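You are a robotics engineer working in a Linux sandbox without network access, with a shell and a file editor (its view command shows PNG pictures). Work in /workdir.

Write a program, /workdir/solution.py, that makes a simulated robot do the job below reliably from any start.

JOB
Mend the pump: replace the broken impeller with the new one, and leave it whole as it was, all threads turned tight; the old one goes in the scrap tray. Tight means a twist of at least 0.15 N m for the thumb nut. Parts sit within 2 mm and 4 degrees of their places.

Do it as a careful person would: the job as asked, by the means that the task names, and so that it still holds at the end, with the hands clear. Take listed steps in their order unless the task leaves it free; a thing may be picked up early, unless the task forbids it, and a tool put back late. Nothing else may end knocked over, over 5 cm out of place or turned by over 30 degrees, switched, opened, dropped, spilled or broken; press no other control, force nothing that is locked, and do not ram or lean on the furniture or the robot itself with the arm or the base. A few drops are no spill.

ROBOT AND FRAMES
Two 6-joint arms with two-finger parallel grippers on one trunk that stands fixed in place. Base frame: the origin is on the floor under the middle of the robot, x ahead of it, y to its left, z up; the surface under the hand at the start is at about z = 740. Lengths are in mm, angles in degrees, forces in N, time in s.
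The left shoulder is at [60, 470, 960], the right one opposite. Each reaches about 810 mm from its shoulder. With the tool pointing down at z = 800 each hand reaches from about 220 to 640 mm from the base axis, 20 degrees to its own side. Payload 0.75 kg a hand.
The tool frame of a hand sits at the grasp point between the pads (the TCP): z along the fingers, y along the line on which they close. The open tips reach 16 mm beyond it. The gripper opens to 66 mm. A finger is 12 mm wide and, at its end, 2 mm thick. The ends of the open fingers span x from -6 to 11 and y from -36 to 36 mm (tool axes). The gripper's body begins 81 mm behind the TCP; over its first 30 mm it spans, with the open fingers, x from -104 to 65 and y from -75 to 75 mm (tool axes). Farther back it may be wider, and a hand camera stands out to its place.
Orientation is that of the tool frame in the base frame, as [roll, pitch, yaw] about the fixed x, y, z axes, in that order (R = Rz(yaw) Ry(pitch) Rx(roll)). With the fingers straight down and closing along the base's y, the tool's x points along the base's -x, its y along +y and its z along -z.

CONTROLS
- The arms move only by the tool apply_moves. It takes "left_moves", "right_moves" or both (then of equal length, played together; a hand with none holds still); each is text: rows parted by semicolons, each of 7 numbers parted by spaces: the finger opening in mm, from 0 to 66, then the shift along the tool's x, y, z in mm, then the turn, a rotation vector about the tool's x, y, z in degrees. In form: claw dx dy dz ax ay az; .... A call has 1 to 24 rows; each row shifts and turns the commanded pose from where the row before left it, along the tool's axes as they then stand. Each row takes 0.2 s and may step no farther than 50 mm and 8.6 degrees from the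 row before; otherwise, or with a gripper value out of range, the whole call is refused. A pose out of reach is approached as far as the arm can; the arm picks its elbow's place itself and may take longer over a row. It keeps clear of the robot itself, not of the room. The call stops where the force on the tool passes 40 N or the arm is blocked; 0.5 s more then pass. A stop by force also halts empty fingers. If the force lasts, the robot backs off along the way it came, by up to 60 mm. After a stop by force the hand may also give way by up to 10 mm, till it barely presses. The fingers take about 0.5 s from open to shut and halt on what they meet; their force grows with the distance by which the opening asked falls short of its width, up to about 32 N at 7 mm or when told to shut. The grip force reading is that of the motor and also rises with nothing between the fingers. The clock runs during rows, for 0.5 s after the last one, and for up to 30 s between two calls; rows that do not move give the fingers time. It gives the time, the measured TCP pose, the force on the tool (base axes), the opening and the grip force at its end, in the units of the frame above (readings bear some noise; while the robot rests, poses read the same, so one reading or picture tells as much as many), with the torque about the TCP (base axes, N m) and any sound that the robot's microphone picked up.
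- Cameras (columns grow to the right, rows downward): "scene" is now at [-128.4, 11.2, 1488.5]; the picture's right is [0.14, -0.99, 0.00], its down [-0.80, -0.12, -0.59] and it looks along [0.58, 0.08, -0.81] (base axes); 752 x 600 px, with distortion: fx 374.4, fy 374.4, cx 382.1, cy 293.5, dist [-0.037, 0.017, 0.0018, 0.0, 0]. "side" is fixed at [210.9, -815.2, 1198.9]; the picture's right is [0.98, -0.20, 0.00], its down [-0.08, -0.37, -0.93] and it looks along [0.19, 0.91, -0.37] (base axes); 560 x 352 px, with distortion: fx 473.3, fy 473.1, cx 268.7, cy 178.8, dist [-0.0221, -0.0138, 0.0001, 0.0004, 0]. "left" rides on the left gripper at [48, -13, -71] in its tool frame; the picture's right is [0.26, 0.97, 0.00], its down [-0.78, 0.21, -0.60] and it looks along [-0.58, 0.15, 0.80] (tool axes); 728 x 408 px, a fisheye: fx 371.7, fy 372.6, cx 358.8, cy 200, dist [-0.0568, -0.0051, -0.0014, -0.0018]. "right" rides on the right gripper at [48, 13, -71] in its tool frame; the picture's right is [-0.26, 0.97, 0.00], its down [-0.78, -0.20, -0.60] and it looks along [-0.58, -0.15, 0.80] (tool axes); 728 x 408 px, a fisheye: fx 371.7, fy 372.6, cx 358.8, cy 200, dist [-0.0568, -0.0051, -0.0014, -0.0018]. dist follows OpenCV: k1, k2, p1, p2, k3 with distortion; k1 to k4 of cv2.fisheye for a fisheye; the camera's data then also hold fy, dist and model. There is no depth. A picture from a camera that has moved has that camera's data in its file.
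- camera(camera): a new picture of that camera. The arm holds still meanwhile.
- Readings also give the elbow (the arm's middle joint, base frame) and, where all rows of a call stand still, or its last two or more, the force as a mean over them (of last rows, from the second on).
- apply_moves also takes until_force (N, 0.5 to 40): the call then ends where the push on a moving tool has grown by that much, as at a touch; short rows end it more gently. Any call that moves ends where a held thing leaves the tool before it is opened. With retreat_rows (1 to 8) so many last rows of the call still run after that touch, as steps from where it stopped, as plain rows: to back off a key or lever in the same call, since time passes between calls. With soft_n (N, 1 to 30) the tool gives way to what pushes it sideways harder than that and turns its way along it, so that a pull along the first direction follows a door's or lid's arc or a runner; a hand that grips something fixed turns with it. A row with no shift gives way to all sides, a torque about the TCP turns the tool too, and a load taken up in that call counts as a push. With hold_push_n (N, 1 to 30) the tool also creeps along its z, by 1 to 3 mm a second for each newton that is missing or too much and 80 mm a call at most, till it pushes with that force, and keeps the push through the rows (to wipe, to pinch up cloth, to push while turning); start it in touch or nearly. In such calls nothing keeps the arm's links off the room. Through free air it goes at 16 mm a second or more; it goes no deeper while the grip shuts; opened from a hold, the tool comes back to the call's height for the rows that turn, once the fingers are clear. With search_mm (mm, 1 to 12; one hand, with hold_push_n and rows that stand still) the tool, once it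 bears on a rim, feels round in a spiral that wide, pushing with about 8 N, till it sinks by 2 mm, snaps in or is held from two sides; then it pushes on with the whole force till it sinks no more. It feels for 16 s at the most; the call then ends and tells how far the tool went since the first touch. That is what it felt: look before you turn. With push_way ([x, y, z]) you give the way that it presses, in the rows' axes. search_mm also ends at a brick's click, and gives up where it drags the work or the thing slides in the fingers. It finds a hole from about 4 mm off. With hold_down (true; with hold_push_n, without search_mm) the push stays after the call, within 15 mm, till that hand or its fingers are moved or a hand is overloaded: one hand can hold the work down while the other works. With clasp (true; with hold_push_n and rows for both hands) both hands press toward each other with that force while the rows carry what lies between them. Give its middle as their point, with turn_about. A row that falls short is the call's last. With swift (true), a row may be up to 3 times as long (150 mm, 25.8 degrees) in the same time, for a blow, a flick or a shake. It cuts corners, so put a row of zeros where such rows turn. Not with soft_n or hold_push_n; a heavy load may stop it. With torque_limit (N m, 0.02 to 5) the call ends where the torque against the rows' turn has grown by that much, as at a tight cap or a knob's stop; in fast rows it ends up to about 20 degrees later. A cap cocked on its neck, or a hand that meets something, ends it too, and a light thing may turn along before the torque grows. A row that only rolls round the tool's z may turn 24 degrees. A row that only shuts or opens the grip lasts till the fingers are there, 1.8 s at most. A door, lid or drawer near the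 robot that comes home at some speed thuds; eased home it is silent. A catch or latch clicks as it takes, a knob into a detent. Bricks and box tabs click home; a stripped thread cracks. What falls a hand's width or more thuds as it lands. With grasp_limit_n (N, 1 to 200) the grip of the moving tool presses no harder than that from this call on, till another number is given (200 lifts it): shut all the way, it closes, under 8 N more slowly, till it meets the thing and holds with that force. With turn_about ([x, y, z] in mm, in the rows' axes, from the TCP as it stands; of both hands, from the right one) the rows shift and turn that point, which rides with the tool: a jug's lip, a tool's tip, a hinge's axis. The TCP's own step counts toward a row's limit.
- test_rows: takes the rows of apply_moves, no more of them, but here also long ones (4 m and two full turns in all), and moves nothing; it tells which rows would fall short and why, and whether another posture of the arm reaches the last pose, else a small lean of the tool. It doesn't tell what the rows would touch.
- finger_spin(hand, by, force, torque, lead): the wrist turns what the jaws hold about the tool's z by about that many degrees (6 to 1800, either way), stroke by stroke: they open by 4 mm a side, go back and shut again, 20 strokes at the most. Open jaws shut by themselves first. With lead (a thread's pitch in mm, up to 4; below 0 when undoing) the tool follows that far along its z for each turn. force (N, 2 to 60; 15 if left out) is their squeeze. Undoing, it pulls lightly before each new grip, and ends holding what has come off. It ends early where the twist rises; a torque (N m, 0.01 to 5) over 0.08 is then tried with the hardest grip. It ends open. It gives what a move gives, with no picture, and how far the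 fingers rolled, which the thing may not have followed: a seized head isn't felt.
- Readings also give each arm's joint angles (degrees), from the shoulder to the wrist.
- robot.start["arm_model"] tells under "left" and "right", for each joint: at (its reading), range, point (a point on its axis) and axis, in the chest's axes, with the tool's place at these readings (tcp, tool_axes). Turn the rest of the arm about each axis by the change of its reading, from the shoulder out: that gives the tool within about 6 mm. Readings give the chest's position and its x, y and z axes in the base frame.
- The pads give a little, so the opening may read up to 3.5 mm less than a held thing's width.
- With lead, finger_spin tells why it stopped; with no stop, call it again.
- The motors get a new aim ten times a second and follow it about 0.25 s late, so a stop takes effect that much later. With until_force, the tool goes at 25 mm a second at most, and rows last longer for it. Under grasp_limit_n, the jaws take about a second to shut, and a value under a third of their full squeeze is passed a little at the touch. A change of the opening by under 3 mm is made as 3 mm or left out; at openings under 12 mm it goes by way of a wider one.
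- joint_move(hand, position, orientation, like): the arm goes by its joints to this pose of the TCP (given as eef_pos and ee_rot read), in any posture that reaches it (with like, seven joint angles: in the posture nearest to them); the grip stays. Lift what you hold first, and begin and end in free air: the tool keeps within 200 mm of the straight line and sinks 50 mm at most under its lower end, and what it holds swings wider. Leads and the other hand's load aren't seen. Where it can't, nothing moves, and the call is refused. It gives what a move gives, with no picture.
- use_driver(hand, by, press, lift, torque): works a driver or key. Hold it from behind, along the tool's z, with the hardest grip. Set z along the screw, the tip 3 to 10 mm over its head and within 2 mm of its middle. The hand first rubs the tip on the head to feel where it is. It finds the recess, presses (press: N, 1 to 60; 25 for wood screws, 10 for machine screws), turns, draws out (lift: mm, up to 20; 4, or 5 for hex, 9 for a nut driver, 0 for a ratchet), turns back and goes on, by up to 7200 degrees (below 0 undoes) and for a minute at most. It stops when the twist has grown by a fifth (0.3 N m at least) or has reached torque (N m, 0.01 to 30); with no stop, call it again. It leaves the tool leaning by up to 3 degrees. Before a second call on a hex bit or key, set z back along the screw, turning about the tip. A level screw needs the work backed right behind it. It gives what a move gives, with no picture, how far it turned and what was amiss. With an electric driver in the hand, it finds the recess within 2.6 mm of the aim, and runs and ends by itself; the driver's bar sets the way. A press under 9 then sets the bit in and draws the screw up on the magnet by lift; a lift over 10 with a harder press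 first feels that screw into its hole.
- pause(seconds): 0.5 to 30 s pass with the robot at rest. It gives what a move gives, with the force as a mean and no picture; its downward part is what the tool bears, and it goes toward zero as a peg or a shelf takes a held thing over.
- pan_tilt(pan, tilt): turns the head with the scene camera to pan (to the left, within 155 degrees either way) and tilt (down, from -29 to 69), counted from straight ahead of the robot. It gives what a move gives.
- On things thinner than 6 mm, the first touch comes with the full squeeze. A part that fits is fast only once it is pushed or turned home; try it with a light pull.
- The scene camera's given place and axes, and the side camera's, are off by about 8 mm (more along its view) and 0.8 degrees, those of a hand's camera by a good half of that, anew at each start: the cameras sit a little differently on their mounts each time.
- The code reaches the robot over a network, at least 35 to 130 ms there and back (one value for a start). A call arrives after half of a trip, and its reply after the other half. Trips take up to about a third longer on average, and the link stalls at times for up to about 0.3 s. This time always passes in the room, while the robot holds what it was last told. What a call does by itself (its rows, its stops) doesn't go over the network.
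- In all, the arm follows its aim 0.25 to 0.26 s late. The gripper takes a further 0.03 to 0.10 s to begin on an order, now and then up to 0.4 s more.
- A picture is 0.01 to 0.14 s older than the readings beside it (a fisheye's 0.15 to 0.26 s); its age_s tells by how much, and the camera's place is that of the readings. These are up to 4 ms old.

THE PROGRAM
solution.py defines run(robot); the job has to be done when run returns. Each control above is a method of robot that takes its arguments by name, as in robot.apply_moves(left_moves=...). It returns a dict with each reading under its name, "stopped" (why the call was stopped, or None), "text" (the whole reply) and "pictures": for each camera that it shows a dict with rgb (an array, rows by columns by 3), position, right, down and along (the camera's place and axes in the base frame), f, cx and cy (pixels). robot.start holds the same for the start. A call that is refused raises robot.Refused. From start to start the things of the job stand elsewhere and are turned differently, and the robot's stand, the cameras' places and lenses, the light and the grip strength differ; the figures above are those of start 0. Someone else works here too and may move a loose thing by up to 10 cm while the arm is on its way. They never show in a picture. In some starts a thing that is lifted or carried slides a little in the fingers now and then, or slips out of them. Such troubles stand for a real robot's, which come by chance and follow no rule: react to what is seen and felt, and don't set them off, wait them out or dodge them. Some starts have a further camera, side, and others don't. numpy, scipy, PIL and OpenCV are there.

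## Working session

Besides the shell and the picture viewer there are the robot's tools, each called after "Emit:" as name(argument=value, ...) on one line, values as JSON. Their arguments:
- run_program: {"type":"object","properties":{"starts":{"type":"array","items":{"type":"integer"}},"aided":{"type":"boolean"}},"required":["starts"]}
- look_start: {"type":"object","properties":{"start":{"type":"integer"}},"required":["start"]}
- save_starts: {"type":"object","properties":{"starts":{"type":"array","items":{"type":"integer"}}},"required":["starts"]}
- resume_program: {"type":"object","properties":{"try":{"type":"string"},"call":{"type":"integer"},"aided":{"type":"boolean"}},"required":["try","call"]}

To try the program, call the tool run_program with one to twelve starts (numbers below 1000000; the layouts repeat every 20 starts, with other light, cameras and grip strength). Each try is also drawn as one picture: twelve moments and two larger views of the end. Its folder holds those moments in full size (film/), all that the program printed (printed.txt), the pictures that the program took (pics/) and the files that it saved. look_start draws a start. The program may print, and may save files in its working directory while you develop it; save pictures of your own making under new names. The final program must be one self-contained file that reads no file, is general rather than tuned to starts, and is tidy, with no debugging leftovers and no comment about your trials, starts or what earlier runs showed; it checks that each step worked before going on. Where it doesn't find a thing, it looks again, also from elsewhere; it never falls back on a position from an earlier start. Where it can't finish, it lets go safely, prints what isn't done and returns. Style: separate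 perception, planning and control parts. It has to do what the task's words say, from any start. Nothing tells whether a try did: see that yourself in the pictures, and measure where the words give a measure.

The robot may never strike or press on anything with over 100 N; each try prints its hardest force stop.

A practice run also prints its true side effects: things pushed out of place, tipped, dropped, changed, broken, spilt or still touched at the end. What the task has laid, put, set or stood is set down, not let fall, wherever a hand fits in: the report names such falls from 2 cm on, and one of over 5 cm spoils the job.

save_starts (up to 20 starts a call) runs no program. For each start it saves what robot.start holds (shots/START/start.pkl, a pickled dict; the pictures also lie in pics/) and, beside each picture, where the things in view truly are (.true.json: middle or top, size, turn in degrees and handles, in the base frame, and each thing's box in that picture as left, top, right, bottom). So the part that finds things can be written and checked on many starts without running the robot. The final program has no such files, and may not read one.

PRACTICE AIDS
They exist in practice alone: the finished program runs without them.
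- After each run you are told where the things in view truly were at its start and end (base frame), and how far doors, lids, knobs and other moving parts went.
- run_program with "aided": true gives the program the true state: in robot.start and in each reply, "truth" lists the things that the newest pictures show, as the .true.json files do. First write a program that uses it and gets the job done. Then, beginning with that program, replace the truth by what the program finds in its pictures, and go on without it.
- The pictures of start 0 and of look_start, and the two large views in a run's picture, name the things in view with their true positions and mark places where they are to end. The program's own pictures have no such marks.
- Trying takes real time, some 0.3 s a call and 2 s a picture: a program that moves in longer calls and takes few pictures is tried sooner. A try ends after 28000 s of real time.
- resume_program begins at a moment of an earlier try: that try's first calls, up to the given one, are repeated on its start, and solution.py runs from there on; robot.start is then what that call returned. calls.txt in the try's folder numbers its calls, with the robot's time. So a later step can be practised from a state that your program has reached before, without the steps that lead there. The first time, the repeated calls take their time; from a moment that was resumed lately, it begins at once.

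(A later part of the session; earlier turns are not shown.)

```bash
cd /workdir && cat src/40_plan.py
```

```text
# ======================================================================================================
# Planning: what lies where, how to hold a part, and where to lay it aside
# ======================================================================================================

PINCH = np.array([1.0, 0.0, 10.0])
STEADY_STRETCH, EASY_STRETCH, FULL_STRETCH = 570.0, 580.0, 590.0
STROKE_OPENING = 33.0
RELAY_COST = 10.0
TRUNK = 185.0
BACK_LEAN = -30.0


class Part:
    """A loose part: how it is gripped, where it belongs on the pump, and where it is.

    Pinch is the height of the grip over its foot, and the slants are the hand's headings at which the fingers fit.
    At the height of the mouth the foot meets its stud or shaft, and at that of the rest it comes to lie by itself.
    It looks the same after a turn by the period (0: by any angle).
    """

    def __init__(self, name, shape, seat, *, pinch, width, opening, squeeze, radius, mouth, rest, period, slants=None):
        self.name, self.shape, self.seat = name, shape, seat
        self.pinch, self.width, self.opening, self.squeeze, self.slants = pinch, width, opening, squeeze, slants
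        self.radius, self.mouth, self.rest, self.period = radius, mouth, rest, period
        self.height = max(solid[4] for solid in shape.solids)
        self.hover = resting(seat, mouth + 5)
        self.mounted, self.lost = True, False
        self.frame = None
        self.arm = self.held = None
        self.undone = 0.0

    def fills(self, gap):
        return abs(gap - self.width) < 3.5

    def grip_point(self, frame):
        """Where the fingers meet the part. On its head it is taken higher up, so that they clear the table."""
        return carry(frame, (self.pinch - 5 * (tilt_of(frame) > 135)) * UP)

    @property
    def loose(self):
        return not self.mounted and self.arm is None and self.frame is not None

    @property
    def fallen(self):
        """Whether it is a nut that lies on its side or head, or is held as such a one was found."""
        return self.shape is NUT and (abs(lean_of(self)) > 38 if self.arm else self.loose and tilt_of(self.frame) > 45)

    @property
    def slid(self):
        """Whether it has slid far down between the fingers."""
        return self.pinch - carry(inv(self.held), PINCH)[2] < -4.5

    @property
    def rise(self):
        """How far a nut stands above its seat, going by the turns that it was given."""
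        return np.clip(self.undone, 0, THREAD) * LEAD / 360

    @property
    def yaws(self):
        return np.arange(0, self.period, 12) if self.period else (0,)

    def doubt(self, sideways, height, tilt, yaw):
        return doubt_of(sideways, height, tilt, yaw if self.period else 0.01)


class Bench:
    """What is known of the things on the table."""

    def __init__(self):
        self.nuts = [Part("thumb nut", NUT, shift(*stud + NUT_SEAT * UP), pinch=31.5, width=23.0, opening=36,
                          squeeze=24, radius=12, mouth=88, rest=78, period=0) for stud in STUDS]
        self.cover = Part("cover", COVER, shift(0, 0, FLANGE), pinch=47, width=33.5, opening=54, squeeze=200,
                          radius=66, mouth=88, rest=FLANGE, period=360)
        impeller = partial(Part, seat=shift(0, 0, IMPELLER_SEAT), squeeze=200, radius=24, mouth=84, rest=72.5)
        self.old = impeller("broken impeller", OLD_IMPELLER, pinch=21, width=12.5, opening=30, period=360,
                            slants=[slant for slant in range(0, 360, 15) if slant % 90])
        self.new = impeller("new impeller", NEW_IMPELLER, pinch=10, width=45, opening=58, period=90,
                            slants=range(0, 360, 90))
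        self.new.mounted = False
        self.parts = self.nuts + [self.cover, self.old, self.new]
        self.pump = self.board = self.tray = self.room = None

    def load_of(self, arm):
        return next((part for part in self.parts if part.arm is arm), None)

    def pump_shape(self, unsure=None, without=False):
        """The pump as it now looks. An unsure nut only hides things; on request the part is left out."""
        shape = BASE if self.cover.mounted else MOTOR
        for part in self.nuts + [self.cover] if self.cover.mounted else (self.old, self.new):
            if part.mounted and not (without and part is unsure):
                shape = shape.plus(part.shape, part.seat, edges=part is not unsure or part not in self.nuts)
            elif part in self.nuts and not part.mounted:
                shape = shape.plus(STUD, part.seat)
        return shape

    def taken(self, frame, part):
        """Whether another part of this kind is known to be at this place."""
        alike = [other for other in self.parts if other is not part and other.radius == part.radius]
        return any((other.mounted or other.loose) and apart(frame, self.place_of(other)) < 15 for other in alike)

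    def note_mounted(self, part, frame):
        """Notes that the part has come to rest on its studs or shaft."""
        if part in (self.old, self.new):
            part.seat = upright(0, 0, IMPELLER_SEAT, bearing((inv(self.pump) @ frame)[:, 0]))
        part.mounted, part.undone = True, THREAD * (part in self.nuts)

    def obstacles(self, but):
        shape = Shape().plus(MOTOR, self.pump, edges=False)
        for part in self.parts:
            if part is not but and (part.mounted or part.loose):
                shape = shape.plus(part.shape, self.place_of(part), edges=False)
        return shape

    def place_of(self, part):
        return self.pump @ part.seat if part.mounted else part.frame

    def top(self):
        """The height of the tallest thing on the table. A part that was lost counts as being where it was lost."""
        pump = TABLE + (FLANGE + self.cover.height if self.cover.mounted else IMPELLER_SEAT + self.old.height)
        return max([pump] + [part.frame[2, 3] + part.height for part in self.parts if part.loose])

    def level(self, point):
        """The height of the surface at this point."""
        surfaces = (self.board, 105, 150, BOARD_FLOOR), (self.tray, 75, 60, TRAY_FLOOR), (self.pump, 75, 65, PLATE_TOP)
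        return TABLE + max(z * (outside(frame, point, x, y) < 0) for frame, x, y, z in surfaces)

    def spot_at(self, point):
        return shift(point[0], point[1], self.level(point))

    def spots_near(self, point, radius):
        """The point, set on the level of each surface that lies within the radius of it."""
        levels = {self.level(point + polar(far, angle)) for far in (0, radius + 12) for angle in range(0, 360, 45)}
        return [shift(point[0], point[1], level) for level in levels]

    def margin(self, points):
        """How far the points lie within the open part of the table, which the board marks out."""
        x, y = carry(inv(self.board), points).T[:2]
        return np.min([100 + x, 600 - x, 160 + y, 175 - y], axis=0)

    def headroom(self, points):
        """How far the points stay above the tray's rim, the board's pegs and what stands round the open part."""
        on_board = carry(inv(self.board), points)[:, :2]
        rim = np.abs(outside(self.tray, points, 75, 60)) < 6
        pegs = np.min([norm(on_board - peg[:2], axis=1) for peg in BOARD_PEGS], axis=0) < 9
        x, y = on_board.T
        heights = np.max([36 * (rim | pegs), 44 * (x < -150), 76 * (x > 620), 1.4 * (y - 180)], axis=0)
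        return (points[:, 2] - TABLE - heights).min()

    def crowding(self, part, points, taken):
        """By how much the part, stood at each point, would lack room to its neighbours and to edges."""
        on_board = carry(inv(self.board), points)
        gaps = [np.abs(outside(self.board, points, 102, 147)) - 10, outside(self.tray, points, 75, 60) - 12,
                outside(self.pump, points, 75, 65) - 6, self.margin(points)]
        gaps += [norm((on_board - peg)[:, :2], axis=1) - 13 for peg in BOARD_PEGS]
        for other, frame in [(other, other.frame) for other in self.parts if other.loose and other is not part] + taken:
            elbow_room = 12 if self.cover in (part, other) else 34
            gaps.append(norm(points[:, :2] - frame[:2, 3], axis=1) - other.radius - elbow_room)
        return np.maximum(0, part.radius - np.min(gaps, axis=0))


def outside(frame, points, half_x, half_y):
    """How far the points lie outside an oblong; inside it, the value is negative."""
    return (np.abs(carry(inv(frame), points)[..., :2]) - (half_x, half_y)).max(-1)


def grasp(point, heading, lean):
    return pose(tool_axes(heading, lean), point) @ shift(*-PINCH)


def stretch(arm, tool):
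    return norm(carry(tool, (0, 0, -HAND)) - arm.shoulder)


def lean_for(arm, point, heading, reach):
    """The least lean of the hand that brings the point within reach."""
    leans = np.radians(np.arange(46))[:, None]
    wrists = point + (HAND + PINCH[2]) * (np.cos(leans) * UP - np.sin(leans) * polar(1, heading))
    reached = norm(wrists - arm.shoulder, axis=1) <= reach
    return float(reached.argmax()) if reached.any() else 90.0


def within_reach(arm, tool):
    """The pose, leaned farther if the arm would be overstretched."""
    across = polar(1, bearing(tool[:3, 3] - arm.shoulder) - 90)
    for lean in range(40):
        leaned = pose(turn(lean * across) @ tool[:3, :3], tool[:3, 3])
        if stretch(arm, leaned) <= FULL_STRETCH:
            break
    return leaned


def lean_of(part):
    """By how much the hand leans forward while the part in it is upright."""
    return np.degrees(np.arctan2(-part.held[0, 2], -part.held[2, 2]))


def hand_for(part, frame, heading=None):
    """The hand's pose that brings the held part to the frame; with a heading, the part is turned to suit it."""
    if heading is not None:
        frame = frame @ pose(about_z(heading - heading_of(frame @ inv(part.held))))
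    return frame @ inv(part.held)


def viewpoint(arm, point, depth, swing=0.0):
    """A pose from which the hand's camera has the point in clear view, about this far beyond the fingers."""
    heading = bearing(point - arm.shoulder) + swing
    for lean in range(0, 40, 2):
        tool = pose(tool_axes(heading, lean), point) @ shift(0.36 * (depth - 60), 0, -depth)
        if stretch(arm, tool) <= STEADY_STRETCH:
            break
    return tool


def hand_points(gap, fineness=7):
    """Points on the outside of the fingers, the gripper's body and its camera."""
    body = [(x, y, -81) for x in np.linspace(-104, 65, 9) for y in np.linspace(-75, 75, 8)]
    camera = [(x, y, -54) for x in (45, 68) for y in np.linspace(-38, 38, 6)]
    return np.vstack([web(hull, fineness) for hull in finger_hulls(gap)] + [body, np.add(body, (0, 0, -30)), camera])


def awkwardness(bench, arm, tool, hand, obstacles):
    """How near a pose of the hand, given by points on its outside, comes to the joints' limits and to obstacles."""
    joints, outline = backward(tool, arm.shoulder), carry(tool, hand)
    clearance = min(obstacles.clearance(outline), norm(outline[:, :2], axis=1).min() - TRUNK)
    strain = max(0, abs(joints[3]) - 65) + max(0, 20 - joints[4]) + max(0, abs(joints[5]) - 130)
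    return strain + 0.5 * max(0, 12 - clearance) + 4 * max(0, 3 - clearance) + max(0, -bench.headroom(outline))


class Hold:
    """A way for an arm to hold a part: the hand's heading and lean, and how awkward that is."""

    def __init__(self, arm, heading, lean, cost):
        self.arm, self.heading, self.lean, self.cost = arm, heading, lean, cost

    def tool(self, part, frame):
        """The hand's pose on the part. A flat grip is made with the middle of the pads, a round one near the axis."""
        return grasp(part.grip_point(frame), self.heading, self.lean) @ shift(-2 * bool(part.slants), 0, 0)


def possible_holds(bench, arm, part, frame, least_lean=0.0, headings=None, rise=0.0, reach=EASY_STRETCH):
    """For each heading, the hold of the part at the frame that also allows lifting it by the rise."""
    point = part.grip_point(frame)
    azimuth = bearing(point - arm.shoulder)
    obstacles, hand = bench.obstacles(part), hand_points(part.opening)
    for heading in azimuth + np.arange(-90, 91, 10) if headings is None else headings:
        lean = max(least_lean, lean_for(arm, point + rise * UP, heading, reach))
        tool = grasp(point, heading, lean)
        cost = lean + 0.02 * abs(wrap(heading - azimuth)) + awkwardness(bench, arm, tool, hand, obstacles)
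        yield Hold(arm, heading, lean, cost)


def plan_hold(*where, **how):
    return min(possible_holds(*where, **how), key=lambda hold: hold.cost)


def plan_transfer(bench, arm, part, source, goal):
    """The hold in which to take the part, so that the same grip can bring it to the goal."""
    yaw = bearing(source[:, 0])
    if part is bench.cover and goal[2, 3] > TABLE + FLANGE:
        holds = []
        for offset in range(0, 360, 15):
            there = plan_hold(bench, arm, part, goal, headings=[bearing(goal[:, 0]) + offset])
            holds.append(plan_hold(bench, arm, part, source, there.lean, [yaw + offset]))
            holds[-1].cost += there.cost - there.lean
        return min(holds, key=lambda hold: hold.cost)
    there = plan_hold(bench, arm, part, goal)
    hold = plan_hold(bench, arm, part, source, there.lean, yaw + np.array(part.slants) if part.slants else None, 20)
    hold.cost += plan_hold(bench, arm, part, goal, hold.lean).cost - hold.lean
    return hold


def rate_spots(bench, part, arms, lean, taken=()):
    """Points all over the table, and how poor a place each is to stand the part for these arms at this lean."""
    points = GRID[::2, ::2].reshape(-1, 3)
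    from_pump = norm(points - bench.pump[:3, 3], axis=1)
    costs = 3 * bench.crowding(part, points, list(taken)) + 0.005 * from_pump
    costs += 0.5 * np.maximum(0, (150 if part in bench.nuts else 115) - from_pump)
    costs += 14 * np.maximum(0, 1 - bench.room[::2, ::2].ravel() / (part.radius + 12)) ** 2
    costs += 0.6 * np.maximum(0, TRUNK + 105 - norm(points[:, :2], axis=1))
    farthest = EASY_STRETCH - 6 + HAND * np.sin(np.radians(lean))
    for arm in arms:
        radius = norm(points[:, :2] - arm.shoulder[:2], axis=1)
        costs += np.maximum(0, radius - farthest) + 0.2 * np.maximum(0, 280 + 9 * lean - radius)
    return points, costs


def plan_spot(bench, *what, **how):
    """The best free place to stand a part, and how poor a place it is."""
    points, costs = rate_spots(bench, *what, **how)
    return bench.spot_at(points[costs.argmin()]), costs.min()


def hand_at(bench, part, goal):
    """The hand's pose that brings the held part to the goal. Only the cover has to be turned right on the pump."""
    if part is bench.cover and goal[2, 3] > TABLE + FLANGE:
        return hand_for(part, goal)
    holds = possible_holds(bench, part.arm, part, goal, lean_of(part))
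    return hand_for(part, goal, min(holds, key=lambda hold: hold.cost + 4 * hold.lean).heading)


def plan_route(bench, arms, part, goal):
    """How to take the part for the goal, and a spot on which to take it anew if that is easier than going direct."""
    def easiest(start, end):
        return min((plan_transfer(bench, arm, part, start, end) for arm in arms), key=lambda hold: hold.cost)

    direct = easiest(bench.place_of(part), goal)
    routes = [(direct.cost, direct, None)]
    for lean in (0, 6, 12, 18, 24) if direct.cost > RELAY_COST else ():
        spot, poorness = plan_spot(bench, part, arms, lean)
        first, second = easiest(bench.place_of(part), spot), easiest(spot, goal)
        routes.append((max(second.cost + 0.25 * first.cost, 0.6 * first.cost) + poorness + 4, first, spot))
    return min(routes, key=lambda route: route[0])[1:]


def plan_removal(bench, arms, part):
    """The hold in which to take a nut or the cover off, and where to stand it. Nuts leave room for the cover."""
    taken = [] if part is bench.cover else [(bench.cover, plan_removal(bench, arms, bench.cover)[1])]
    options = []
    for arm in arms:
        for least_lean in (0, 5, 10, 15):
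            hold = plan_hold(bench, arm, part, bench.pump @ part.hover, least_lean)
            spot, poorness = plan_spot(bench, part, [arm], hold.lean, taken)
            options.append((hold.cost + poorness, hold, spot))
    return min(options, key=lambda option: option[0])[1:]


def leaned_holds(bench, arm, nut, point, headings, lean):
    """For each heading, the hold at this lean on a fallen nut whose knob is at the point."""
    obstacles, hand = bench.obstacles(nut), hand_points(nut.opening, 3)
    for heading in headings:
        tool = grasp(point, heading, lean)
        overreach = max(0, stretch(arm, raised(tool, 45)) - STEADY_STRETCH)
        yield Hold(arm, heading, lean, overreach + awkwardness(bench, arm, tool, hand, obstacles))


def plan_fallen_hold(bench, arms, nut):
    """The hold across the knob of a fallen nut: leaned back if there is room for that, and else from above."""
    point, knob = nut.grip_point(nut.frame), bearing(nut.frame[:, 2])
    headings = np.arange(0, 360, 15) if tilt_of(nut.frame) > 135 else np.array([knob])
    holds = [hold for arm in arms for hold in leaned_holds(bench, arm, nut, point, headings, BACK_LEAN)]
    if min(hold.cost for hold in holds) > 10:
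        holds = [hold for arm in arms for lean in (0, -12, 12, -24, 24)
                 for hold in leaned_holds(bench, arm, nut, point, np.r_[headings, headings + 180], lean)]
    return min(holds, key=lambda hold: hold.cost + 0.2 * abs(hold.lean))


def plan_righting(bench, nut):
    """How to leave a fallen nut that is held: upright if the hand can lean so far, else on its side, else on its head.

    A nut that is left lying is so placed that the hand has room to lean back when it takes it anew.
    """
    upright_lean = lean_of(nut)
    for tilt, tolerance, most in ((0, 8, 48), (81, 35, 42), (180, 90, 42)):
        needed = upright_lean - tilt * np.sign(upright_lean)
        lean = np.clip(needed, BACK_LEAN, most)
        if abs(needed - lean) < tolerance:
            break
    stances = [(180 * (upright_lean < 0), lean, 12), (0, BACK_LEAN, 12)] if tilt else [(0, lean, nut.pinch)]
    points, costs = rate_spots(bench, nut, [nut.arm], 0)
    options, headings = [], np.arange(0, 360, 20)
    for k in np.argsort(costs)[:1500:25]:
        spot = bench.spot_at(points[k])
        holds = [leaned_holds(bench, nut.arm, nut, carry(spot, z * UP), headings + about, by) for about, by, z in stances]
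        options += [(costs[k] + sum(hold.cost for hold in each), spot, each[0].heading) for each in zip(*holds)]
    _, spot, heading = min(options, key=lambda option: option[0])
    frame = grasp(spot[:3, 3], heading, lean) @ nut.held
    return raised(frame, spot[2, 3] - carry(frame, np.vstack(NUT.hulls()))[:, 2].min())


def plan_scrap_spot(bench, arms):
    """The middle of the tray, or a nearer place on its floor if that is a long reach."""
    points = [carry(bench.tray, (x, y, TRAY_FLOOR)) for x in (0, -30, 30) for y in (0, -15, 15)]
    return shift(*min(points, key=lambda point: max(560, min(norm((point - arm.shoulder)[:2]) for arm in arms))))


def in_tray(bench, frame):
    return outside(bench.tray, frame[:3, 3], 75, 60) < -10


def plan_sweep(bench, nut, arm, tool):
    """The angles of the last joint between which the fingers clear the pump and still sit well on the nut."""
    obstacles, hand = bench.obstacles(nut), hand_points(STROKE_OPENING)
    middle, margin = arm.joints_for(tool)[5], np.interp(stretch(arm, tool), (550, 570), (4, 5.5))
    ends = []
    for way in (-5, 5):
        roll = 0
        while abs(middle + roll + way) < 163:
            rolled = tool @ pose(about_z(roll + way))
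            if abs(roll) >= 20 and (obstacles.clearance(carry(rolled, hand)) < margin or abs(rolled[2, 1]) > 0.22):
                break
            roll += way
        ends.append(middle + roll)
    return ends
```

```bash
cd /workdir && cat src/50_arm.py src/70_job.py
```

```text
# ======================================================================================================
# Control: the arms
# ======================================================================================================


class Trouble(Exception):
    """A step did not work."""


class PumpGone(Trouble):
    """The pump has to be found anew."""


class Arm:
    """One arm. Its poses are true ones: the joint offsets learnt from the pictures are allowed for."""

    SIDE_RUN = np.array([3.0, 0, 0, 3.0, 0, 3.0])
    FRICTION = np.array([0.15, 0.65, 0.5, 0.2, 0.2, 0.3])
    DOWNWARD = np.array([-1.0, 1, 1, -1, -1, -1])
    TRIM = np.array([-0.05, -0.55, 0.0, -0.2, -0.2, -0.3])

    def __init__(self, robot, side):
        self.robot, self.side = robot, side
        start = robot.start
        self.shoulder = np.array(start["chest position"]) + start["arm_model"][side]["point"][1]
        self.home = pose(tool_axes(0), (330, 400 if side == "left" else -400, 1020))
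        self.offsets = np.array([0.0, -1.0, 1.5, 0.0, -1.5, 0.0])
        self.trim = self.TRIM.copy()
        self.take_readings(start)
        self.aim, self.wanted = self.read.copy(), self.joints
        self.claw = 66.0
        self.given_mount = inv(self.read) @ View(start["pictures"][side]).camera
        self.mount = self.given_mount

    def take_readings(self, reply):
        axes = Rotation.from_euler("xyz", reply[self.side + "_ee_rot"], degrees=True).as_matrix()
        self.read = pose(axes, reply[self.side + "_eef_pos"])
        self.gap = reply[self.side + "_finger_gap"]
        self.twist = axes[:, 2] @ reply[self.side + "_torque"]
        self.reply = reply

    @property
    def joints(self):
        return backward(self.read, self.shoulder)

    @property
    def tool(self):
        return forward(self.joints + self.offsets, self.shoulder)

    def joints_for(self, tool):
        return backward(tool, self.shoulder) - self.offsets

    def halted(self, expected=False):
        """Whether the last call ended early, which leaves the command where the arm is."""
        early = bool(self.reply["stopped"]) or "out of reach" in self.reply["text"]
        if early:
            self.aim, self.wanted = self.read.copy(), self.joints
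        if self.reply["stopped"] and not expected:
            raise Trouble(f"the {self.side} arm stopped: {self.reply['stopped']}")
        return early

    def play(self, rows, may_stop=False, **options):
        """Plays the rows and tells whether all of them ran."""
        for first in range(0, len(rows), 24):
            batch = np.round(rows[first:first + 24], 3)
            text = "; ".join(" ".join("%.3f" % value for value in row) for row in batch)
            self.take_readings(self.robot.apply_moves(**{self.side + "_moves": text}, **options))
            self.claw = batch[-1][0]
            if self.halted(may_stop):
                return False
            for row in batch:
                self.aim = self.aim @ step(row[1:])
        return True

    def steer(self, commands, **options):
        """Leads the commanded pose through these joint angles."""
        rows, at = [], self.aim
        for command in commands:
            whole = step_of(inv(at) @ forward(command, self.shoulder))
            count = int(max(1, np.ceil(norm(whole[:3]) / 49), np.ceil(norm(whole[3:]) / 8.5)))
            stations = [at @ step(whole * k / count) for k in range(count + 1)]
            rows += [(self.claw, *step_of(inv(a) @ b)) for a, b in zip(stations, stations[1:])]
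            at = stations[-1]
        return self.play(rows, **options)

    def jump(self, command):
        """Commands these joint angles outright, which also clears the drift that rows leave."""
        self.aim = forward(command, self.shoulder)
        self.take_readings(self.robot.joint_move(
            hand=self.side, position=self.aim[:3, 3].tolist(), like=list(self.reply[self.side + "_joint angles"]),
            orientation=Rotation.from_matrix(self.aim[:3, :3]).as_euler("xyz", degrees=True).tolist()))
        self.wanted = self.joints
        self.halted()

    def led(self, joints, way):
        """What to command so that joints that turn this way (-1 to 1) come to rest at these angles."""
        return joints + self.trim + (way - self.DOWNWARD) * self.FRICTION

    def move(self, *tools, pace=40.0, **options):
        """Goes straight from pose to pose, leading each joint by its friction."""
        commands = []
        for tool in tools:
            at = forward(self.wanted + self.offsets, self.shoulder)
            whole = step_of(inv(at) @ tool)
            count = int(max(1, np.ceil(norm(whole[:3]) / pace), np.ceil(norm(whole[3:]) / 8)))
            for k in range(1, count + 1):
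                before, self.wanted = self.wanted, self.joints_for(at @ step(whole * k / count))
                swing = (self.wanted - before) * count
                commands.append(self.led(self.wanted, np.clip(swing / (0.25, 0.25, 0.25, 2, 0.25, 1), -1, 1)))
        return self.steer(commands, **options)

    def sink(self, tool):
        """Goes on down to a pose below."""
        self.jump(self.joints_for(tool) + self.trim)

    def settle(self, tool, point=PINCH, within=1.0, height=22.0):
        """Comes down onto the pose till the given point of the hand rests on its goal.

        The joints stick and slip, so that small corrections fail; each attempt takes a whole new run-up.
        """
        for attempt in range(10):
            aside = self.joints_for(within_reach(self, raised(tool, height + 20))) + self.SIDE_RUN
            self.move(raised(tool, height), forward(aside + self.offsets, self.shoulder), pace=15)
            self.sink(raised(tool, height))
            self.sink(tool)
            miss = norm((carry(self.tool, point) - carry(tool, point)) * (1, 1, 0.4))
            if miss < within * (1 + 0.08 * attempt):
                return
            self.trim += (self.joints_for(tool) - self.joints) * np.clip(miss / 2, 0.4, 1.0)
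            self.trim = np.clip(self.trim, self.TRIM - 1.5, self.TRIM + 1.5)
        if miss > 2 + within:
            self.trim = self.TRIM.copy()
            raise Trouble(f"the {self.side} hand does not get to its place")

    def relax(self, share=1.0):
        """Takes the lead off the joints, so that they neither creep nor push."""
        self.wanted = self.joints
        self.steer([self.led(self.wanted, (1 - share) * self.DOWNWARD)])

    def press(self, force):
        """Presses straight down with this force and comes back. Gives what was heard."""
        command, down = backward(self.aim, self.shoulder), -2 * self.aim[2, :3]
        self.play([(self.claw, *down, 0, 0, 0)] * 24, may_stop=True, until_force=force)
        heard = self.reply.get("heard") or ""
        self.jump(command)
        return heard

    def grip(self, claw, **options):
        self.play([(claw, 0, 0, 0, 0, 0, 0)] * 2, **options)

    def roll(self, angle, claw, rate=23.9, lead=0.0, **options):
        """Sets the fingers, then rolls the hand, following a thread with this lead."""
        count = max(1, int(np.ceil(abs(angle) / rate)))
        rows = [(claw, 0, 0, 0, 0, 0, 0)] + [(claw, 0, 0, lead * angle / 360 / count, 0, 0, angle / count)] * count
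        self.play(rows, **options)
        self.wanted = self.joints

    def roll_to(self, angle, claw):
        self.roll(angle - backward(self.aim, self.shoulder)[5], claw)

    def rest(self):
        self.take_readings(self.robot.pause(seconds=0.5))

    def picture(self):
        self.rest()
        return View(self.robot.camera(camera=self.side)["pictures"][self.side])

    def look(self):
        view = self.picture()
        self.read = view.camera @ inv(self.given_mount)
        view.camera = self.tool @ self.mount
        view.cover_up([carry(inv(self.mount), hull) for hull in finger_hulls(self.gap)])
        return view

    def learn_mount(self):
        """Learns how the camera sits on the hand, and tells whether that worked."""
        view = self.picture()
        self.given_mount = inv(self.read) @ view.camera
        fit = find_fingers(view, self.read, self.gap)
        if fit.good(0.7, 80):
            self.mount = inv(fit.frame) @ view.camera
        return fit.good(0.7, 80)


# ======================================================================================================
# The job
# ======================================================================================================


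class Job(Hands):
    """The steps of the job. Each can be begun anew from whatever state a mishap has left."""

    def steps(self):
        bench = self.bench
        steps = [("find the things", self.prepare)]
        steps += [(f"take off thumb nut {k + 1}", partial(self.remove, nut)) for k, nut in enumerate(bench.nuts)]
        steps += [("take off the cover", partial(self.remove, bench.cover)),
                  ("put the broken impeller in the scrap tray", self.scrap),
                  ("press the new impeller on", partial(self.mount, bench.new)),
                  ("put the cover on", partial(self.mount, bench.cover))]
        steps += [(f"screw thumb nut {k + 1} tight", partial(self.mount, nut)) for k, nut in enumerate(bench.nuts)]
        return steps

    def prepare(self):
        self.survey()
        for arm in self.arms:
            self.calibrate(arm)
        self.align_head()

    def remove(self, part):
        """Takes a nut or the cover off the pump and stands it on a free spot."""
        bench = self.bench
        self.survey()
        if part.loose:
            if apart(part.frame, bench.pump) < 100:
                self.fetch(part, plan_spot(bench, part, self.arms, 0)[0])
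                self.put_aside(part, [part.arm])
            return
        for angle in THREAD + np.array([60, 600, 1300, 2400]):
            if part in bench.nuts and part.undone < angle:
                self.unscrew(part, angle)
            hold, spot = plan_removal(bench, self.arms, part)
            if self.take(part, hold):
                return self.set_down(part, spot)
        raise Trouble(f"the {part.name} does not come off")

    def scrap(self):
        bench, part = self.bench, self.bench.old
        self.survey()
        if not (part.loose and in_tray(bench, part.frame)):
            self.fetch(part, plan_scrap_spot(bench, self.arms))
            arm = part.arm
            self.travel(arm, within_reach(arm, viewpoint(arm, carry(bench.tray, 15 * UP), 150)))
            if not self.sight_tray(arm):
                self.survey()
            self.set_down(part, plan_scrap_spot(bench, [arm]))
        arm = self.nearest_arm(bench.tray)
        if not self.visit(arm, part, part.frame):
            self.search(part)
        self.travel(arm, viewpoint(arm, carry(bench.tray, 15 * UP), 150))
        self.sight_tray(arm)
        if not in_tray(bench, part.frame):
            raise Trouble("the broken impeller is not in the tray")

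    def mount(self, part):
        """Puts a part on the pump and makes it fast."""
        bench = self.bench
        if part is bench.cover and part.mounted and not self.sits_right(part):
            self.take(part, self.handiest(part))
        if not part.mounted:
            self.fetch(part, bench.pump @ part.hover)
            self.dock(part)
            bench.note_mounted(part, part.arm.tool @ part.held)
            self.let_go(part)
        if part in bench.nuts:
            self.screw_tight(part)
        elif part is bench.new:
            self.press_home(part)
        elif not self.sits_right(part):
            raise Trouble(f"the {part.name} does not sit right")

    def sits_right(self, part):
        hold = self.handiest(part)
        self.reach_over(part, hold)
        off = self.sight_mounted(hold.arm, part)[1]
        return norm(off[:3]) < 1.8 and norm(off[3:]) < 3

    def free_hands(self):
        """Draws the hands out of the work, sets down what they hold, and notes what has slipped out of them."""
        for arm in self.arms:
            arm.rest()
            part = self.bench.load_of(arm)
            if part and not part.fills(arm.gap):
                part.arm, part.frame, part.lost = None, arm.tool @ part.held, True
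            if not (part and part.arm):
                arm.grip(np.clip(arm.gap + 10, 30, 66))
            if apart(arm.tool, arm.home) > 40:
                arm.move(within_reach(arm, raised(arm.tool, 30)), pace=5)
            if part and part.arm:
                self.put_aside(part, [arm])

    def recover(self, trouble):
        """Empties the hands and finds what has gone astray."""
        self.free_hands()
        if isinstance(trouble, PumpGone):
            self.find_pump()
        for part in self.bench.parts:
            if part.lost:
                self.find_lost(part)

    def persist(self, action, remedy=None, attempts=7):
        """Does a step, beginning it anew after each mishap and its remedy. Tells whether it was done."""
        trouble = None
        for _ in range(attempts):
            try:
                if trouble and remedy:
                    remedy(trouble)
                action()
                return True
            except (Trouble, self.robot.Refused) as mishap:
                trouble = mishap
                print(f"Mishap: {mishap}.")
        return False

    def withdraw(self):
        self.free_hands()
        for arm in self.arms:
            self.go_home(arm)


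def run(robot):
    job = Job(robot)
    steps = job.steps()
    while steps and job.persist(steps[0][1], job.recover):
        print(f"Done: {steps.pop(0)[0]}.")
    job.persist(job.withdraw)
    if steps:
        print("Not done: " + "; ".join(name for name, _ in steps) + ".")
```

```bash
cd /workdir && cat src/60_skills.py
```

```text
# ======================================================================================================
# Control: finding, taking, setting down and fitting parts
# ======================================================================================================


class Eyes:
    """Moves the cameras about and keeps the bench up to date. One arm works while the other waits at home."""

    def __init__(self, robot):
        self.robot = robot
        self.arms = [Arm(robot, "left"), Arm(robot, "right")]
        self.bench = Bench()
        self.calibration = Calibration(self.arms)
        self.slip = np.zeros(3)

    def travel(self, arm, goal):
        """Goes up, over everything that stands on the table, and down to the goal."""
        for other in self.arms:
            if other is not arm and goal is not arm.home:
                self.go_home(other)
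        load = self.bench.load_of(arm)
        level = self.bench.top() + 22 + (load.pinch + 12 if load else 18)
        start, end = (raised(at, max(0, level - at[2, 3])) for at in (arm.tool, goal))
        legs = [(start, 20), (end, 25 if load else 40)] if apart(start, end) > 15 else []
        for tool, pace in legs + [(goal, 20)]:
            tool = within_reach(arm, tool)
            if norm(step_of(inv(arm.tool) @ tool)) > 6:
                arm.move(tool, pace=pace)

    def go_home(self, arm):
        if norm((arm.tool - arm.home)[:3, 3]) > 40:
            self.travel(arm, arm.home)

    def scenes(self):
        """Pictures from the head with the arms out of the way, each from another angle."""
        for turn_to in (None, (18, 45), (-18, 45), (0, 52)):
            for arm in self.arms:
                self.go_home(arm)
            if turn_to:
                self.robot.pan_tilt(pan=turn_to[0], tilt=turn_to[1])
            self.robot.pause(seconds=0.5)
            yield Scene(self.robot.camera(camera="scene")["pictures"]["scene"], self.slip)

    def survey(self):
        """Finds the board, the tray and the free room, and the pump if it is not yet known."""
        bench = self.bench
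        for scene in self.scenes():
            bench.board, bench.tray = newest(scene.board(), bench.board), newest(scene.tray(), bench.tray)
            if bench.pump is None:
                bench.pump = scene.closed_pump(bench.pump_shape())
            if bench.board is not None and bench.tray is not None and bench.pump is not None:
                bench.room = scene.room()
                return
        raise Trouble("the pump, the board or the tray is not in sight")

    def calibrate(self, arm):
        """Learns how the camera sits and how far the joints are off, from three views of the pump."""
        for inward in (0, 120, 220):
            self.travel(arm, shift(0, -np.sign(arm.shoulder[1]) * inward, 0) @ arm.home)
            if arm.learn_mount():
                break
        for depth, swing in ((160, 0), (120, 40), (120, -40)):
            self.travel(arm, viewpoint(arm, carry(self.bench.pump, 70 * UP), depth, swing))
            self.sight_pump(arm, arm.look())

    def align_head(self):
        """Learns how far the head's camera is off, from where it shows the pump."""
        seen = next(self.scenes()).closed_pump(self.bench.pump_shape())
        if seen is not None and apart(seen, self.bench.pump) < 40:
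            self.slip += (self.bench.pump - seen)[:3, 3]

    def sight_pump(self, arm, view, unsure=None):
        """Where the pump stands as seen from this hand, if enough of it lies in the picture."""
        bench, shape = self.bench, self.bench.pump_shape(unsure)
        if view.shows(view.outline(shape, bench.pump)[1]).sum() < 32:
            return bench.pump
        fit = see_pump(view, shape, bench.pump)
        if not fit.good(0.4, 25):
            raise PumpGone("the pump is not where it was")
        bench.pump = self.calibration.learn(arm, view, fit, bench.pump)
        return fit.frame

    def find_pump(self):
        bench = self.bench
        for scene in self.scenes():
            fit = hunt(scene.view, bench.pump_shape(), bench.pump, 120, range(-45, 46, 5))[0]
            if fit.good(0.4):
                bench.pump = standing(fit.frame, TABLE)
                self.calibration.forget_pump()
                return

    def sight_held(self, part):
        """Measures how the part sits in the fingers, and gives the picture with the part left out."""
        view = part.arm.look()
        fit = see_held(view, part, part.arm.tool)
        if not part.fills(part.arm.gap) or not fit.good(0.4, 25):
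            raise Trouble(f"the {part.name} does not sit in the fingers")
        part.held = inv(part.arm.tool) @ fit.frame
        view.cover_up([carry(inv(view.camera) @ fit.frame, hull) for hull in part.shape.hulls()])
        return view

    def sight_mounted(self, arm, part):
        """Where a part stands on the pump, and how it lies to its seat."""
        view = arm.look()
        seat = self.sight_pump(arm, view, part) @ part.seat
        shape = part.shape.plus(self.bench.pump_shape(part, without=True), inv(part.seat), edges=False)
        fit = see_seated(view, part, shape, seat)
        if not fit.good(0.4, 25):
            raise Trouble(f"the {part.name} is not on the pump")
        return fit.frame, step_of(inv(seat) @ fit.frame)

    def sight_loose(self, arm, part, expected, radius):
        """Updates the place of a part that rests on the table, and tells whether it is there."""
        bench, view = self.bench, arm.look()
        fit = see_standing(view, part, expected, radius)
        fits = [fit] if fit.good() and not bench.taken(fit.frame, part) else []
        if not fits or fit.share < 0.7:
            for spot in bench.spots_near(carry(expected, part.height / 2 * UP), radius):
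                fits += [other for other in see_any_way(view, part, spot, radius + 10)
                         if not bench.taken(other.frame, part) and not (fits and other.share < fits[0].share + 0.1)]
        if fits:
            frame = max(fits, key=lambda fit: fit.share).frame
            part.frame, part.lost = resting(frame, frame[2, 3]), False
        return bool(fits)

    def visit(self, arm, part, expected):
        """Looks down on a place, and tells whether the part is there."""
        point = carry(expected, part.height * UP)
        near_pump = apart(expected, self.bench.pump) < 130
        arm.claw = part.opening
        self.travel(arm, viewpoint(arm, point, max(80, near_pump * (self.bench.top() + 35 - point[2]))))
        return self.sight_loose(arm, part, expected, 30)

    def nearest_arm(self, frame):
        return min(self.arms, key=lambda arm: norm(frame[:3, 3] - arm.shoulder))

    def likely_places(self, part):
        """Places where the head sees something like the part, and then places all round its last one."""
        bench = self.bench
        around = raised(bench.board, BOARD_FLOOR) if part.frame is None else bench.spot_at(part.frame[:3, 3])
        for scene in self.scenes():
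            yield from [guess for guess in scene.candidates(part, around) if not bench.taken(guess, part)][:4]
        for radius in (0, 60, 120):
            for angle in np.linspace(0, 360, radius // 10 or 1, endpoint=False):
                yield shift(*polar(radius, angle)) @ around

    def search(self, part):
        """Looks for a part that is not where it was, and checks each likely place with a hand."""
        bench, visited = self.bench, []
        for guess in self.likely_places(part):
            point = guess[:3, 3]
            open_table = bench.margin(point) > -45 and norm(point[:2]) > TRUNK + 45 and apart(guess, bench.pump) > 45
            if open_table and all(apart(guess, other) > 15 for other in visited):
                visited.append(guess)
                if self.visit(self.nearest_arm(guess), part, standing(guess, bench.level(point))):
                    return
        raise Trouble(f"the {part.name} is nowhere to be seen")

    def find_lost(self, part):
        """Looks for a part that has slipped out of the fingers. Over the pump it may have dropped back on."""
        seat = self.bench.pump @ part.seat
        for level in (part.rest, part.mouth) if apart(part.frame, seat) < 40 else ():
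            if self.visit(self.nearest_arm(seat), part, resting(seat, TABLE + level)):
                if apart(part.frame, seat) < 4 and abs(part.frame[2, 3] - TABLE - part.rest) < 5:
                    self.bench.note_mounted(part, part.frame)
                return
        self.search(part)

    def sight_tray(self, arm):
        """Looks at the tray from the hand, and tells whether it is about where it was."""
        bench, load = self.bench, self.bench.load_of(arm)
        view = self.sight_held(load) if load else arm.look()
        guess = hunt(view, TRAY, bench.tray, 30, range(-12, 13, 4))[0].frame
        fit = refine(view, TRAY, guess, doubt_of(4, 2, 1, 3))
        if fit.good(0.4, 25):
            bench.tray = standing(fit.frame, TABLE)
        return fit.good(0.4, 25)


class Hands(Eyes):
    """What the robot can do with a part."""

    FEELERS = [(0, 0, 0)] * 2 + [polar(radius, angle) for radius in (0.8, 1.5) for angle in range(0, 1800, 144)[:5]]

    def let_go(self, part):
        """Opens the fingers and draws the hand straight up."""
        arm = part.arm
        arm.relax()
        arm.grip(part.opening)
        part.arm = None
        arm.move(raised(arm.tool, 25), pace=8)

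    def reach_over(self, part, hold):
        """Brings the open hand over the part, with a look at the pump if the part is on it."""
        hold.arm.claw = part.opening
        self.travel(hold.arm, raised(hold.tool(part, self.bench.place_of(part)), 45))
        if part.mounted:
            self.sight_pump(hold.arm, hold.arm.look(), part)

    def take(self, part, hold):
        """Takes the part from the table or off the pump. Tells whether it came free."""
        arm, bench = hold.arm, self.bench
        self.reach_over(part, hold)
        arm.settle(raised(hold.tool(part, bench.place_of(part)), 24), within=3)
        if part.mounted:
            frame = self.sight_mounted(arm, part)[0]
        elif self.sight_loose(arm, part, part.frame, 8):
            frame = part.frame
        else:
            raise Trouble(f"the {part.name} is gone")
        arm.settle(hold.tool(part, frame))
        arm.relax(0.5)
        arm.grip(0, grasp_limit_n=part.squeeze)
        if not part.fills(arm.gap):
            raise Trouble(f"the fingers did not close on the {part.name}")
        start = arm.tool
        if part.mounted and part in bench.nuts:
            arm.move(raised(start, 12), pace=2)
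            if arm.tool[2, 3] < start[2, 3] + 4:
                arm.relax()
                arm.grip(part.opening)
                return False
        part.arm, part.held, part.mounted, part.undone = arm, inv(start) @ frame, False, 0.0
        arm.move(raised(start, 26), pace=3)
        arm.move(within_reach(arm, raised(start, 45)), pace=10)
        self.sight_held(part)
        return True

    def set_down(self, part, spot, any_yaw=True):
        """Lowers the part till it touches, and lets go."""
        arm, bench = part.arm, self.bench
        heading = heading_of(hand_at(bench, part, spot)) if any_yaw else None
        self.travel(arm, hand_for(part, raised(spot, 30), heading))
        try:
            self.sight_held(part)
            clear = 8
        except Trouble:
            if not part.fills(arm.gap):
                raise
            clear = 24
        goal = hand_for(part, spot, heading)
        arm.move(raised(goal, clear), pace=8)
        lag = arm.tool[2, 3] - goal[2, 3] - clear
        for height in range(clear - 11 if clear < 12 else clear - 5, -25, -4):
            arm.move(raised(goal, height - lag), pace=3)
            if arm.tool[2, 3] > goal[2, 3] + height + 2.5:
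                break
        part.frame = resting(arm.tool @ part.held, spot[2, 3])
        self.let_go(part)
        if not self.sight_loose(arm, part, part.frame, 8):
            print(f"The {part.name} does not stand where it was set down.")

    def put_aside(self, part, arms):
        """Sets the held part down within reach of these arms, or a fallen nut as near to upright as can be."""
        if part.fallen:
            self.set_down(part, plan_righting(self.bench, part), any_yaw=False)
        else:
            self.set_down(part, plan_spot(self.bench, part, arms, lean_of(part))[0])

    def fetch(self, part, goal):
        """Gets the part into a hand that can bring it to the goal, by way of the table if no one arm does both."""
        bench = self.bench
        for _ in range(12):
            if part.arm:
                reaches = not part.fallen and stretch(part.arm, hand_at(bench, part, goal)) < FULL_STRETCH + 4
                if reaches and not part.slid:
                    return
                self.put_aside(part, [part.arm] if reaches else self.arms)
                continue
            if part.frame is None and not part.mounted:
                self.search(part)
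            elif part.loose and not self.visit(plan_route(bench, self.arms, part, goal)[0].arm, part, part.frame):
                self.search(part)
            if part.fallen:
                self.take(part, plan_fallen_hold(bench, self.arms, part))
                continue
            hold, spot = plan_route(bench, self.arms, part, goal)
            self.take(part, hold)
            if spot is not None:
                self.set_down(part, spot)
        raise Trouble(f"the {part.name} cannot be brought to its place")

    def sight_both(self, part):
        """The pump's place, and the pose of the held part in the pump's frame."""
        pump = self.sight_pump(part.arm, self.sight_held(part))
        return pump, inv(pump) @ part.arm.tool @ part.held

    def dock(self, part):
        """Threads the held part onto its studs or shaft, and lowers it till it rests."""
        arm, bench = part.arm, self.bench
        above = hand_at(bench, part, raised(bench.pump @ part.hover, 35))
        heading = None if part is bench.cover else heading_of(above)
        self.travel(arm, above)
        pump, _ = self.sight_both(part)
        inward = polar(0.25, bearing(arm.shoulder - pump[:3, 3]))
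        for feeler in self.FEELERS:
            aim = shift(*inward + feeler)
            for attempt in range(4):
                if part.slid:
                    raise Trouble(f"the {part.name} has slid in the fingers")
                arm.settle(hand_for(part, aim @ pump @ part.hover, heading), part.held[:3, 3], 0.4 if attempt else 0.8)
                pump, _ = self.sight_both(part)
                miss = step_of(inv(aim @ pump @ part.hover) @ arm.tool @ part.held)
                if norm(miss[:2]) < 0.55 and abs(miss[2]) < 2 and (heading is not None or abs(miss[5]) < 0.6):
                    break
            goal = hand_for(part, aim @ pump @ part.hover, heading)
            if self.lower(part, goal):
                return
            arm.move(raised(goal, 6), pace=3)
        raise Trouble(f"the {part.name} does not go on")

    def lower(self, part, goal):
        """Lowers the held part from the hover step by step, and tells whether it followed down to its rest."""
        top = part.hover[2, 3]
        for level in [*np.arange(top - 9, part.rest, -9), part.rest - 2.5, part.rest - 7]:
            part.arm.sink(raised(goal, level - top))
            height = self.height_of(part)
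            if height < part.rest + 1.5 or height > min(part.mouth - 2, level + 7):
                break
        return height < part.rest + 3

    def height_of(self, part):
        """How high the held part is in the pump's frame. The arm may be bent by a touch, so it learns nothing."""
        view = self.sight_held(part)
        fit = see_pump(view, self.bench.pump_shape(), self.bench.pump)
        return (inv(fit.frame if fit.good(0.4, 25) else self.bench.pump) @ part.arm.tool @ part.held)[2, 3]

    def handiest(self, part, reach=EASY_STRETCH):
        """The easiest hold on a part on the pump; the arm that is already there has some preference."""
        holds = [plan_hold(self.bench, arm, part, self.bench.place_of(part), reach=reach) for arm in self.arms]
        return min(holds, key=lambda hold: hold.cost + 2 * (apart(hold.arm.tool, hold.arm.home) < 60))

    def press_home(self, part):
        """Presses on the hub with the shut fingertips till the impeller snaps onto its seat."""
        hold = self.handiest(part)
        arm = hold.arm
        self.reach_over(part, hold)
        tip = np.array([min(7, 3 + hold.lean / 2), 0, 16])
        frame = self.sight_mounted(arm, part)[0]
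        for force in (31, 35, 38):
            tool = pose(tool_axes(hold.heading, hold.lean), carry(frame, (part.height + 3) * UP)) @ shift(*-tip)
            arm.grip(0)
            arm.settle(tool, tip, within=1.2)
            snapped = "snap" in arm.press(force)
            arm.move(raised(tool, 20), pace=8)
            arm.grip(part.opening)
            frame, off = self.sight_mounted(arm, part)
            if snapped:
                break
        if off[2] > (3.5 if snapped else 2.3):
            raise Trouble(f"the {part.name} does not snap on")

    def strokes(self, nut):
        """Readies the open hand for one stroke after another, and gives the arm and the range of its roll."""
        bench, hold = self.bench, self.handiest(nut, STEADY_STRETCH)
        arm = hold.arm
        self.reach_over(nut, hold)
        arm.claw = STROKE_OPENING
        for _ in range(40):
            arm.settle(raised(hold.tool(nut, bench.place_of(nut)), 26), within=3)
            tool = hold.tool(nut, raised(self.sight_mounted(arm, nut)[0], max(-0.5, 1.2 - 0.1 * hold.lean)))
            arm.settle(tool, within=0.7)
            arm.relax(0.5)
            low, high = plan_sweep(bench, nut, arm, raised(tool, -nut.rise))
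            middle, rise = arm.joints[5], nut.rise
            while True:
                yield arm, low, middle, high
                drift = carry(arm.tool, PINCH) - carry(tool, PINCH) - UP * (nut.rise - rise)
                if norm(drift[:2]) > 2.5 or abs(drift[2]) > 2.5 or not nut.fills(arm.gap):
                    break
            arm.roll_to(middle, STROKE_OPENING)
        raise Trouble("the hand does not stay on the thumb nut")

    def stroke(self, nut, arm, start, angle, squeeze, rate=23.9):
        """Takes the nut with the hand rolled to the start, and turns it by the angle."""
        arm.roll_to(start, STROKE_OPENING)
        before = arm.joints[5]
        arm.roll(angle, 0, rate, LEAD * (0 < nut.undone < THREAD), grasp_limit_n=squeeze)
        if nut.fills(arm.gap):
            nut.undone -= arm.joints[5] - before

    def leave_nut(self, arm, middle):
        arm.roll_to(middle, STROKE_OPENING)
        arm.move(raised(arm.tool, 25), pace=8)

    def unscrew(self, nut, angle):
        """Undoes the nut till it has been turned back by this angle in all."""
        for arm, low, middle, high in self.strokes(nut):
            self.stroke(nut, arm, high, low - high, 32 if nut.undone < 100 else 22)
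            if nut.undone >= angle:
                return self.leave_nut(arm, middle)

    def screw_tight(self, nut):
        """Runs the nut down, and turns it on till three firm turns in a row meet a twist that counts as tight."""
        firm = 0
        for arm, low, middle, high in self.strokes(nut):
            if nut.undone <= 0:
                firm = firm + 1 if self.try_twist(nut, arm, middle) > TIGHT + 0.05 * (nut.undone > -400) else 0
            if firm == 0:
                angle = min(high - low, max(80, nut.undone + 20))
                self.stroke(nut, arm, np.clip(middle - angle / 2, low, high - angle), angle, 20)
            if firm == 3 or nut.undone < -2500:
                break
        self.leave_nut(arm, middle)
        nut.undone = 0.0
        height = self.sight_mounted(arm, nut)[1][2]
        if firm < 3 or height > 1.5:
            nut.undone = max(0, height) * 360 / LEAD
            raise Trouble("the thumb nut is not down tight")

    def try_twist(self, nut, arm, middle):
        """Turns the nut on slowly with a firm grip, and gives the twist beyond the wrist's own friction."""
        arm.roll_to(middle - 24, STROKE_OPENING)
        arm.roll(12, STROKE_OPENING, rate=4)
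        friction = arm.twist
        arm.roll(24, 0, rate=4, grasp_limit_n=32)
        nut.undone -= 24
        return abs(arm.twist - friction) * nut.fills(arm.gap)
```

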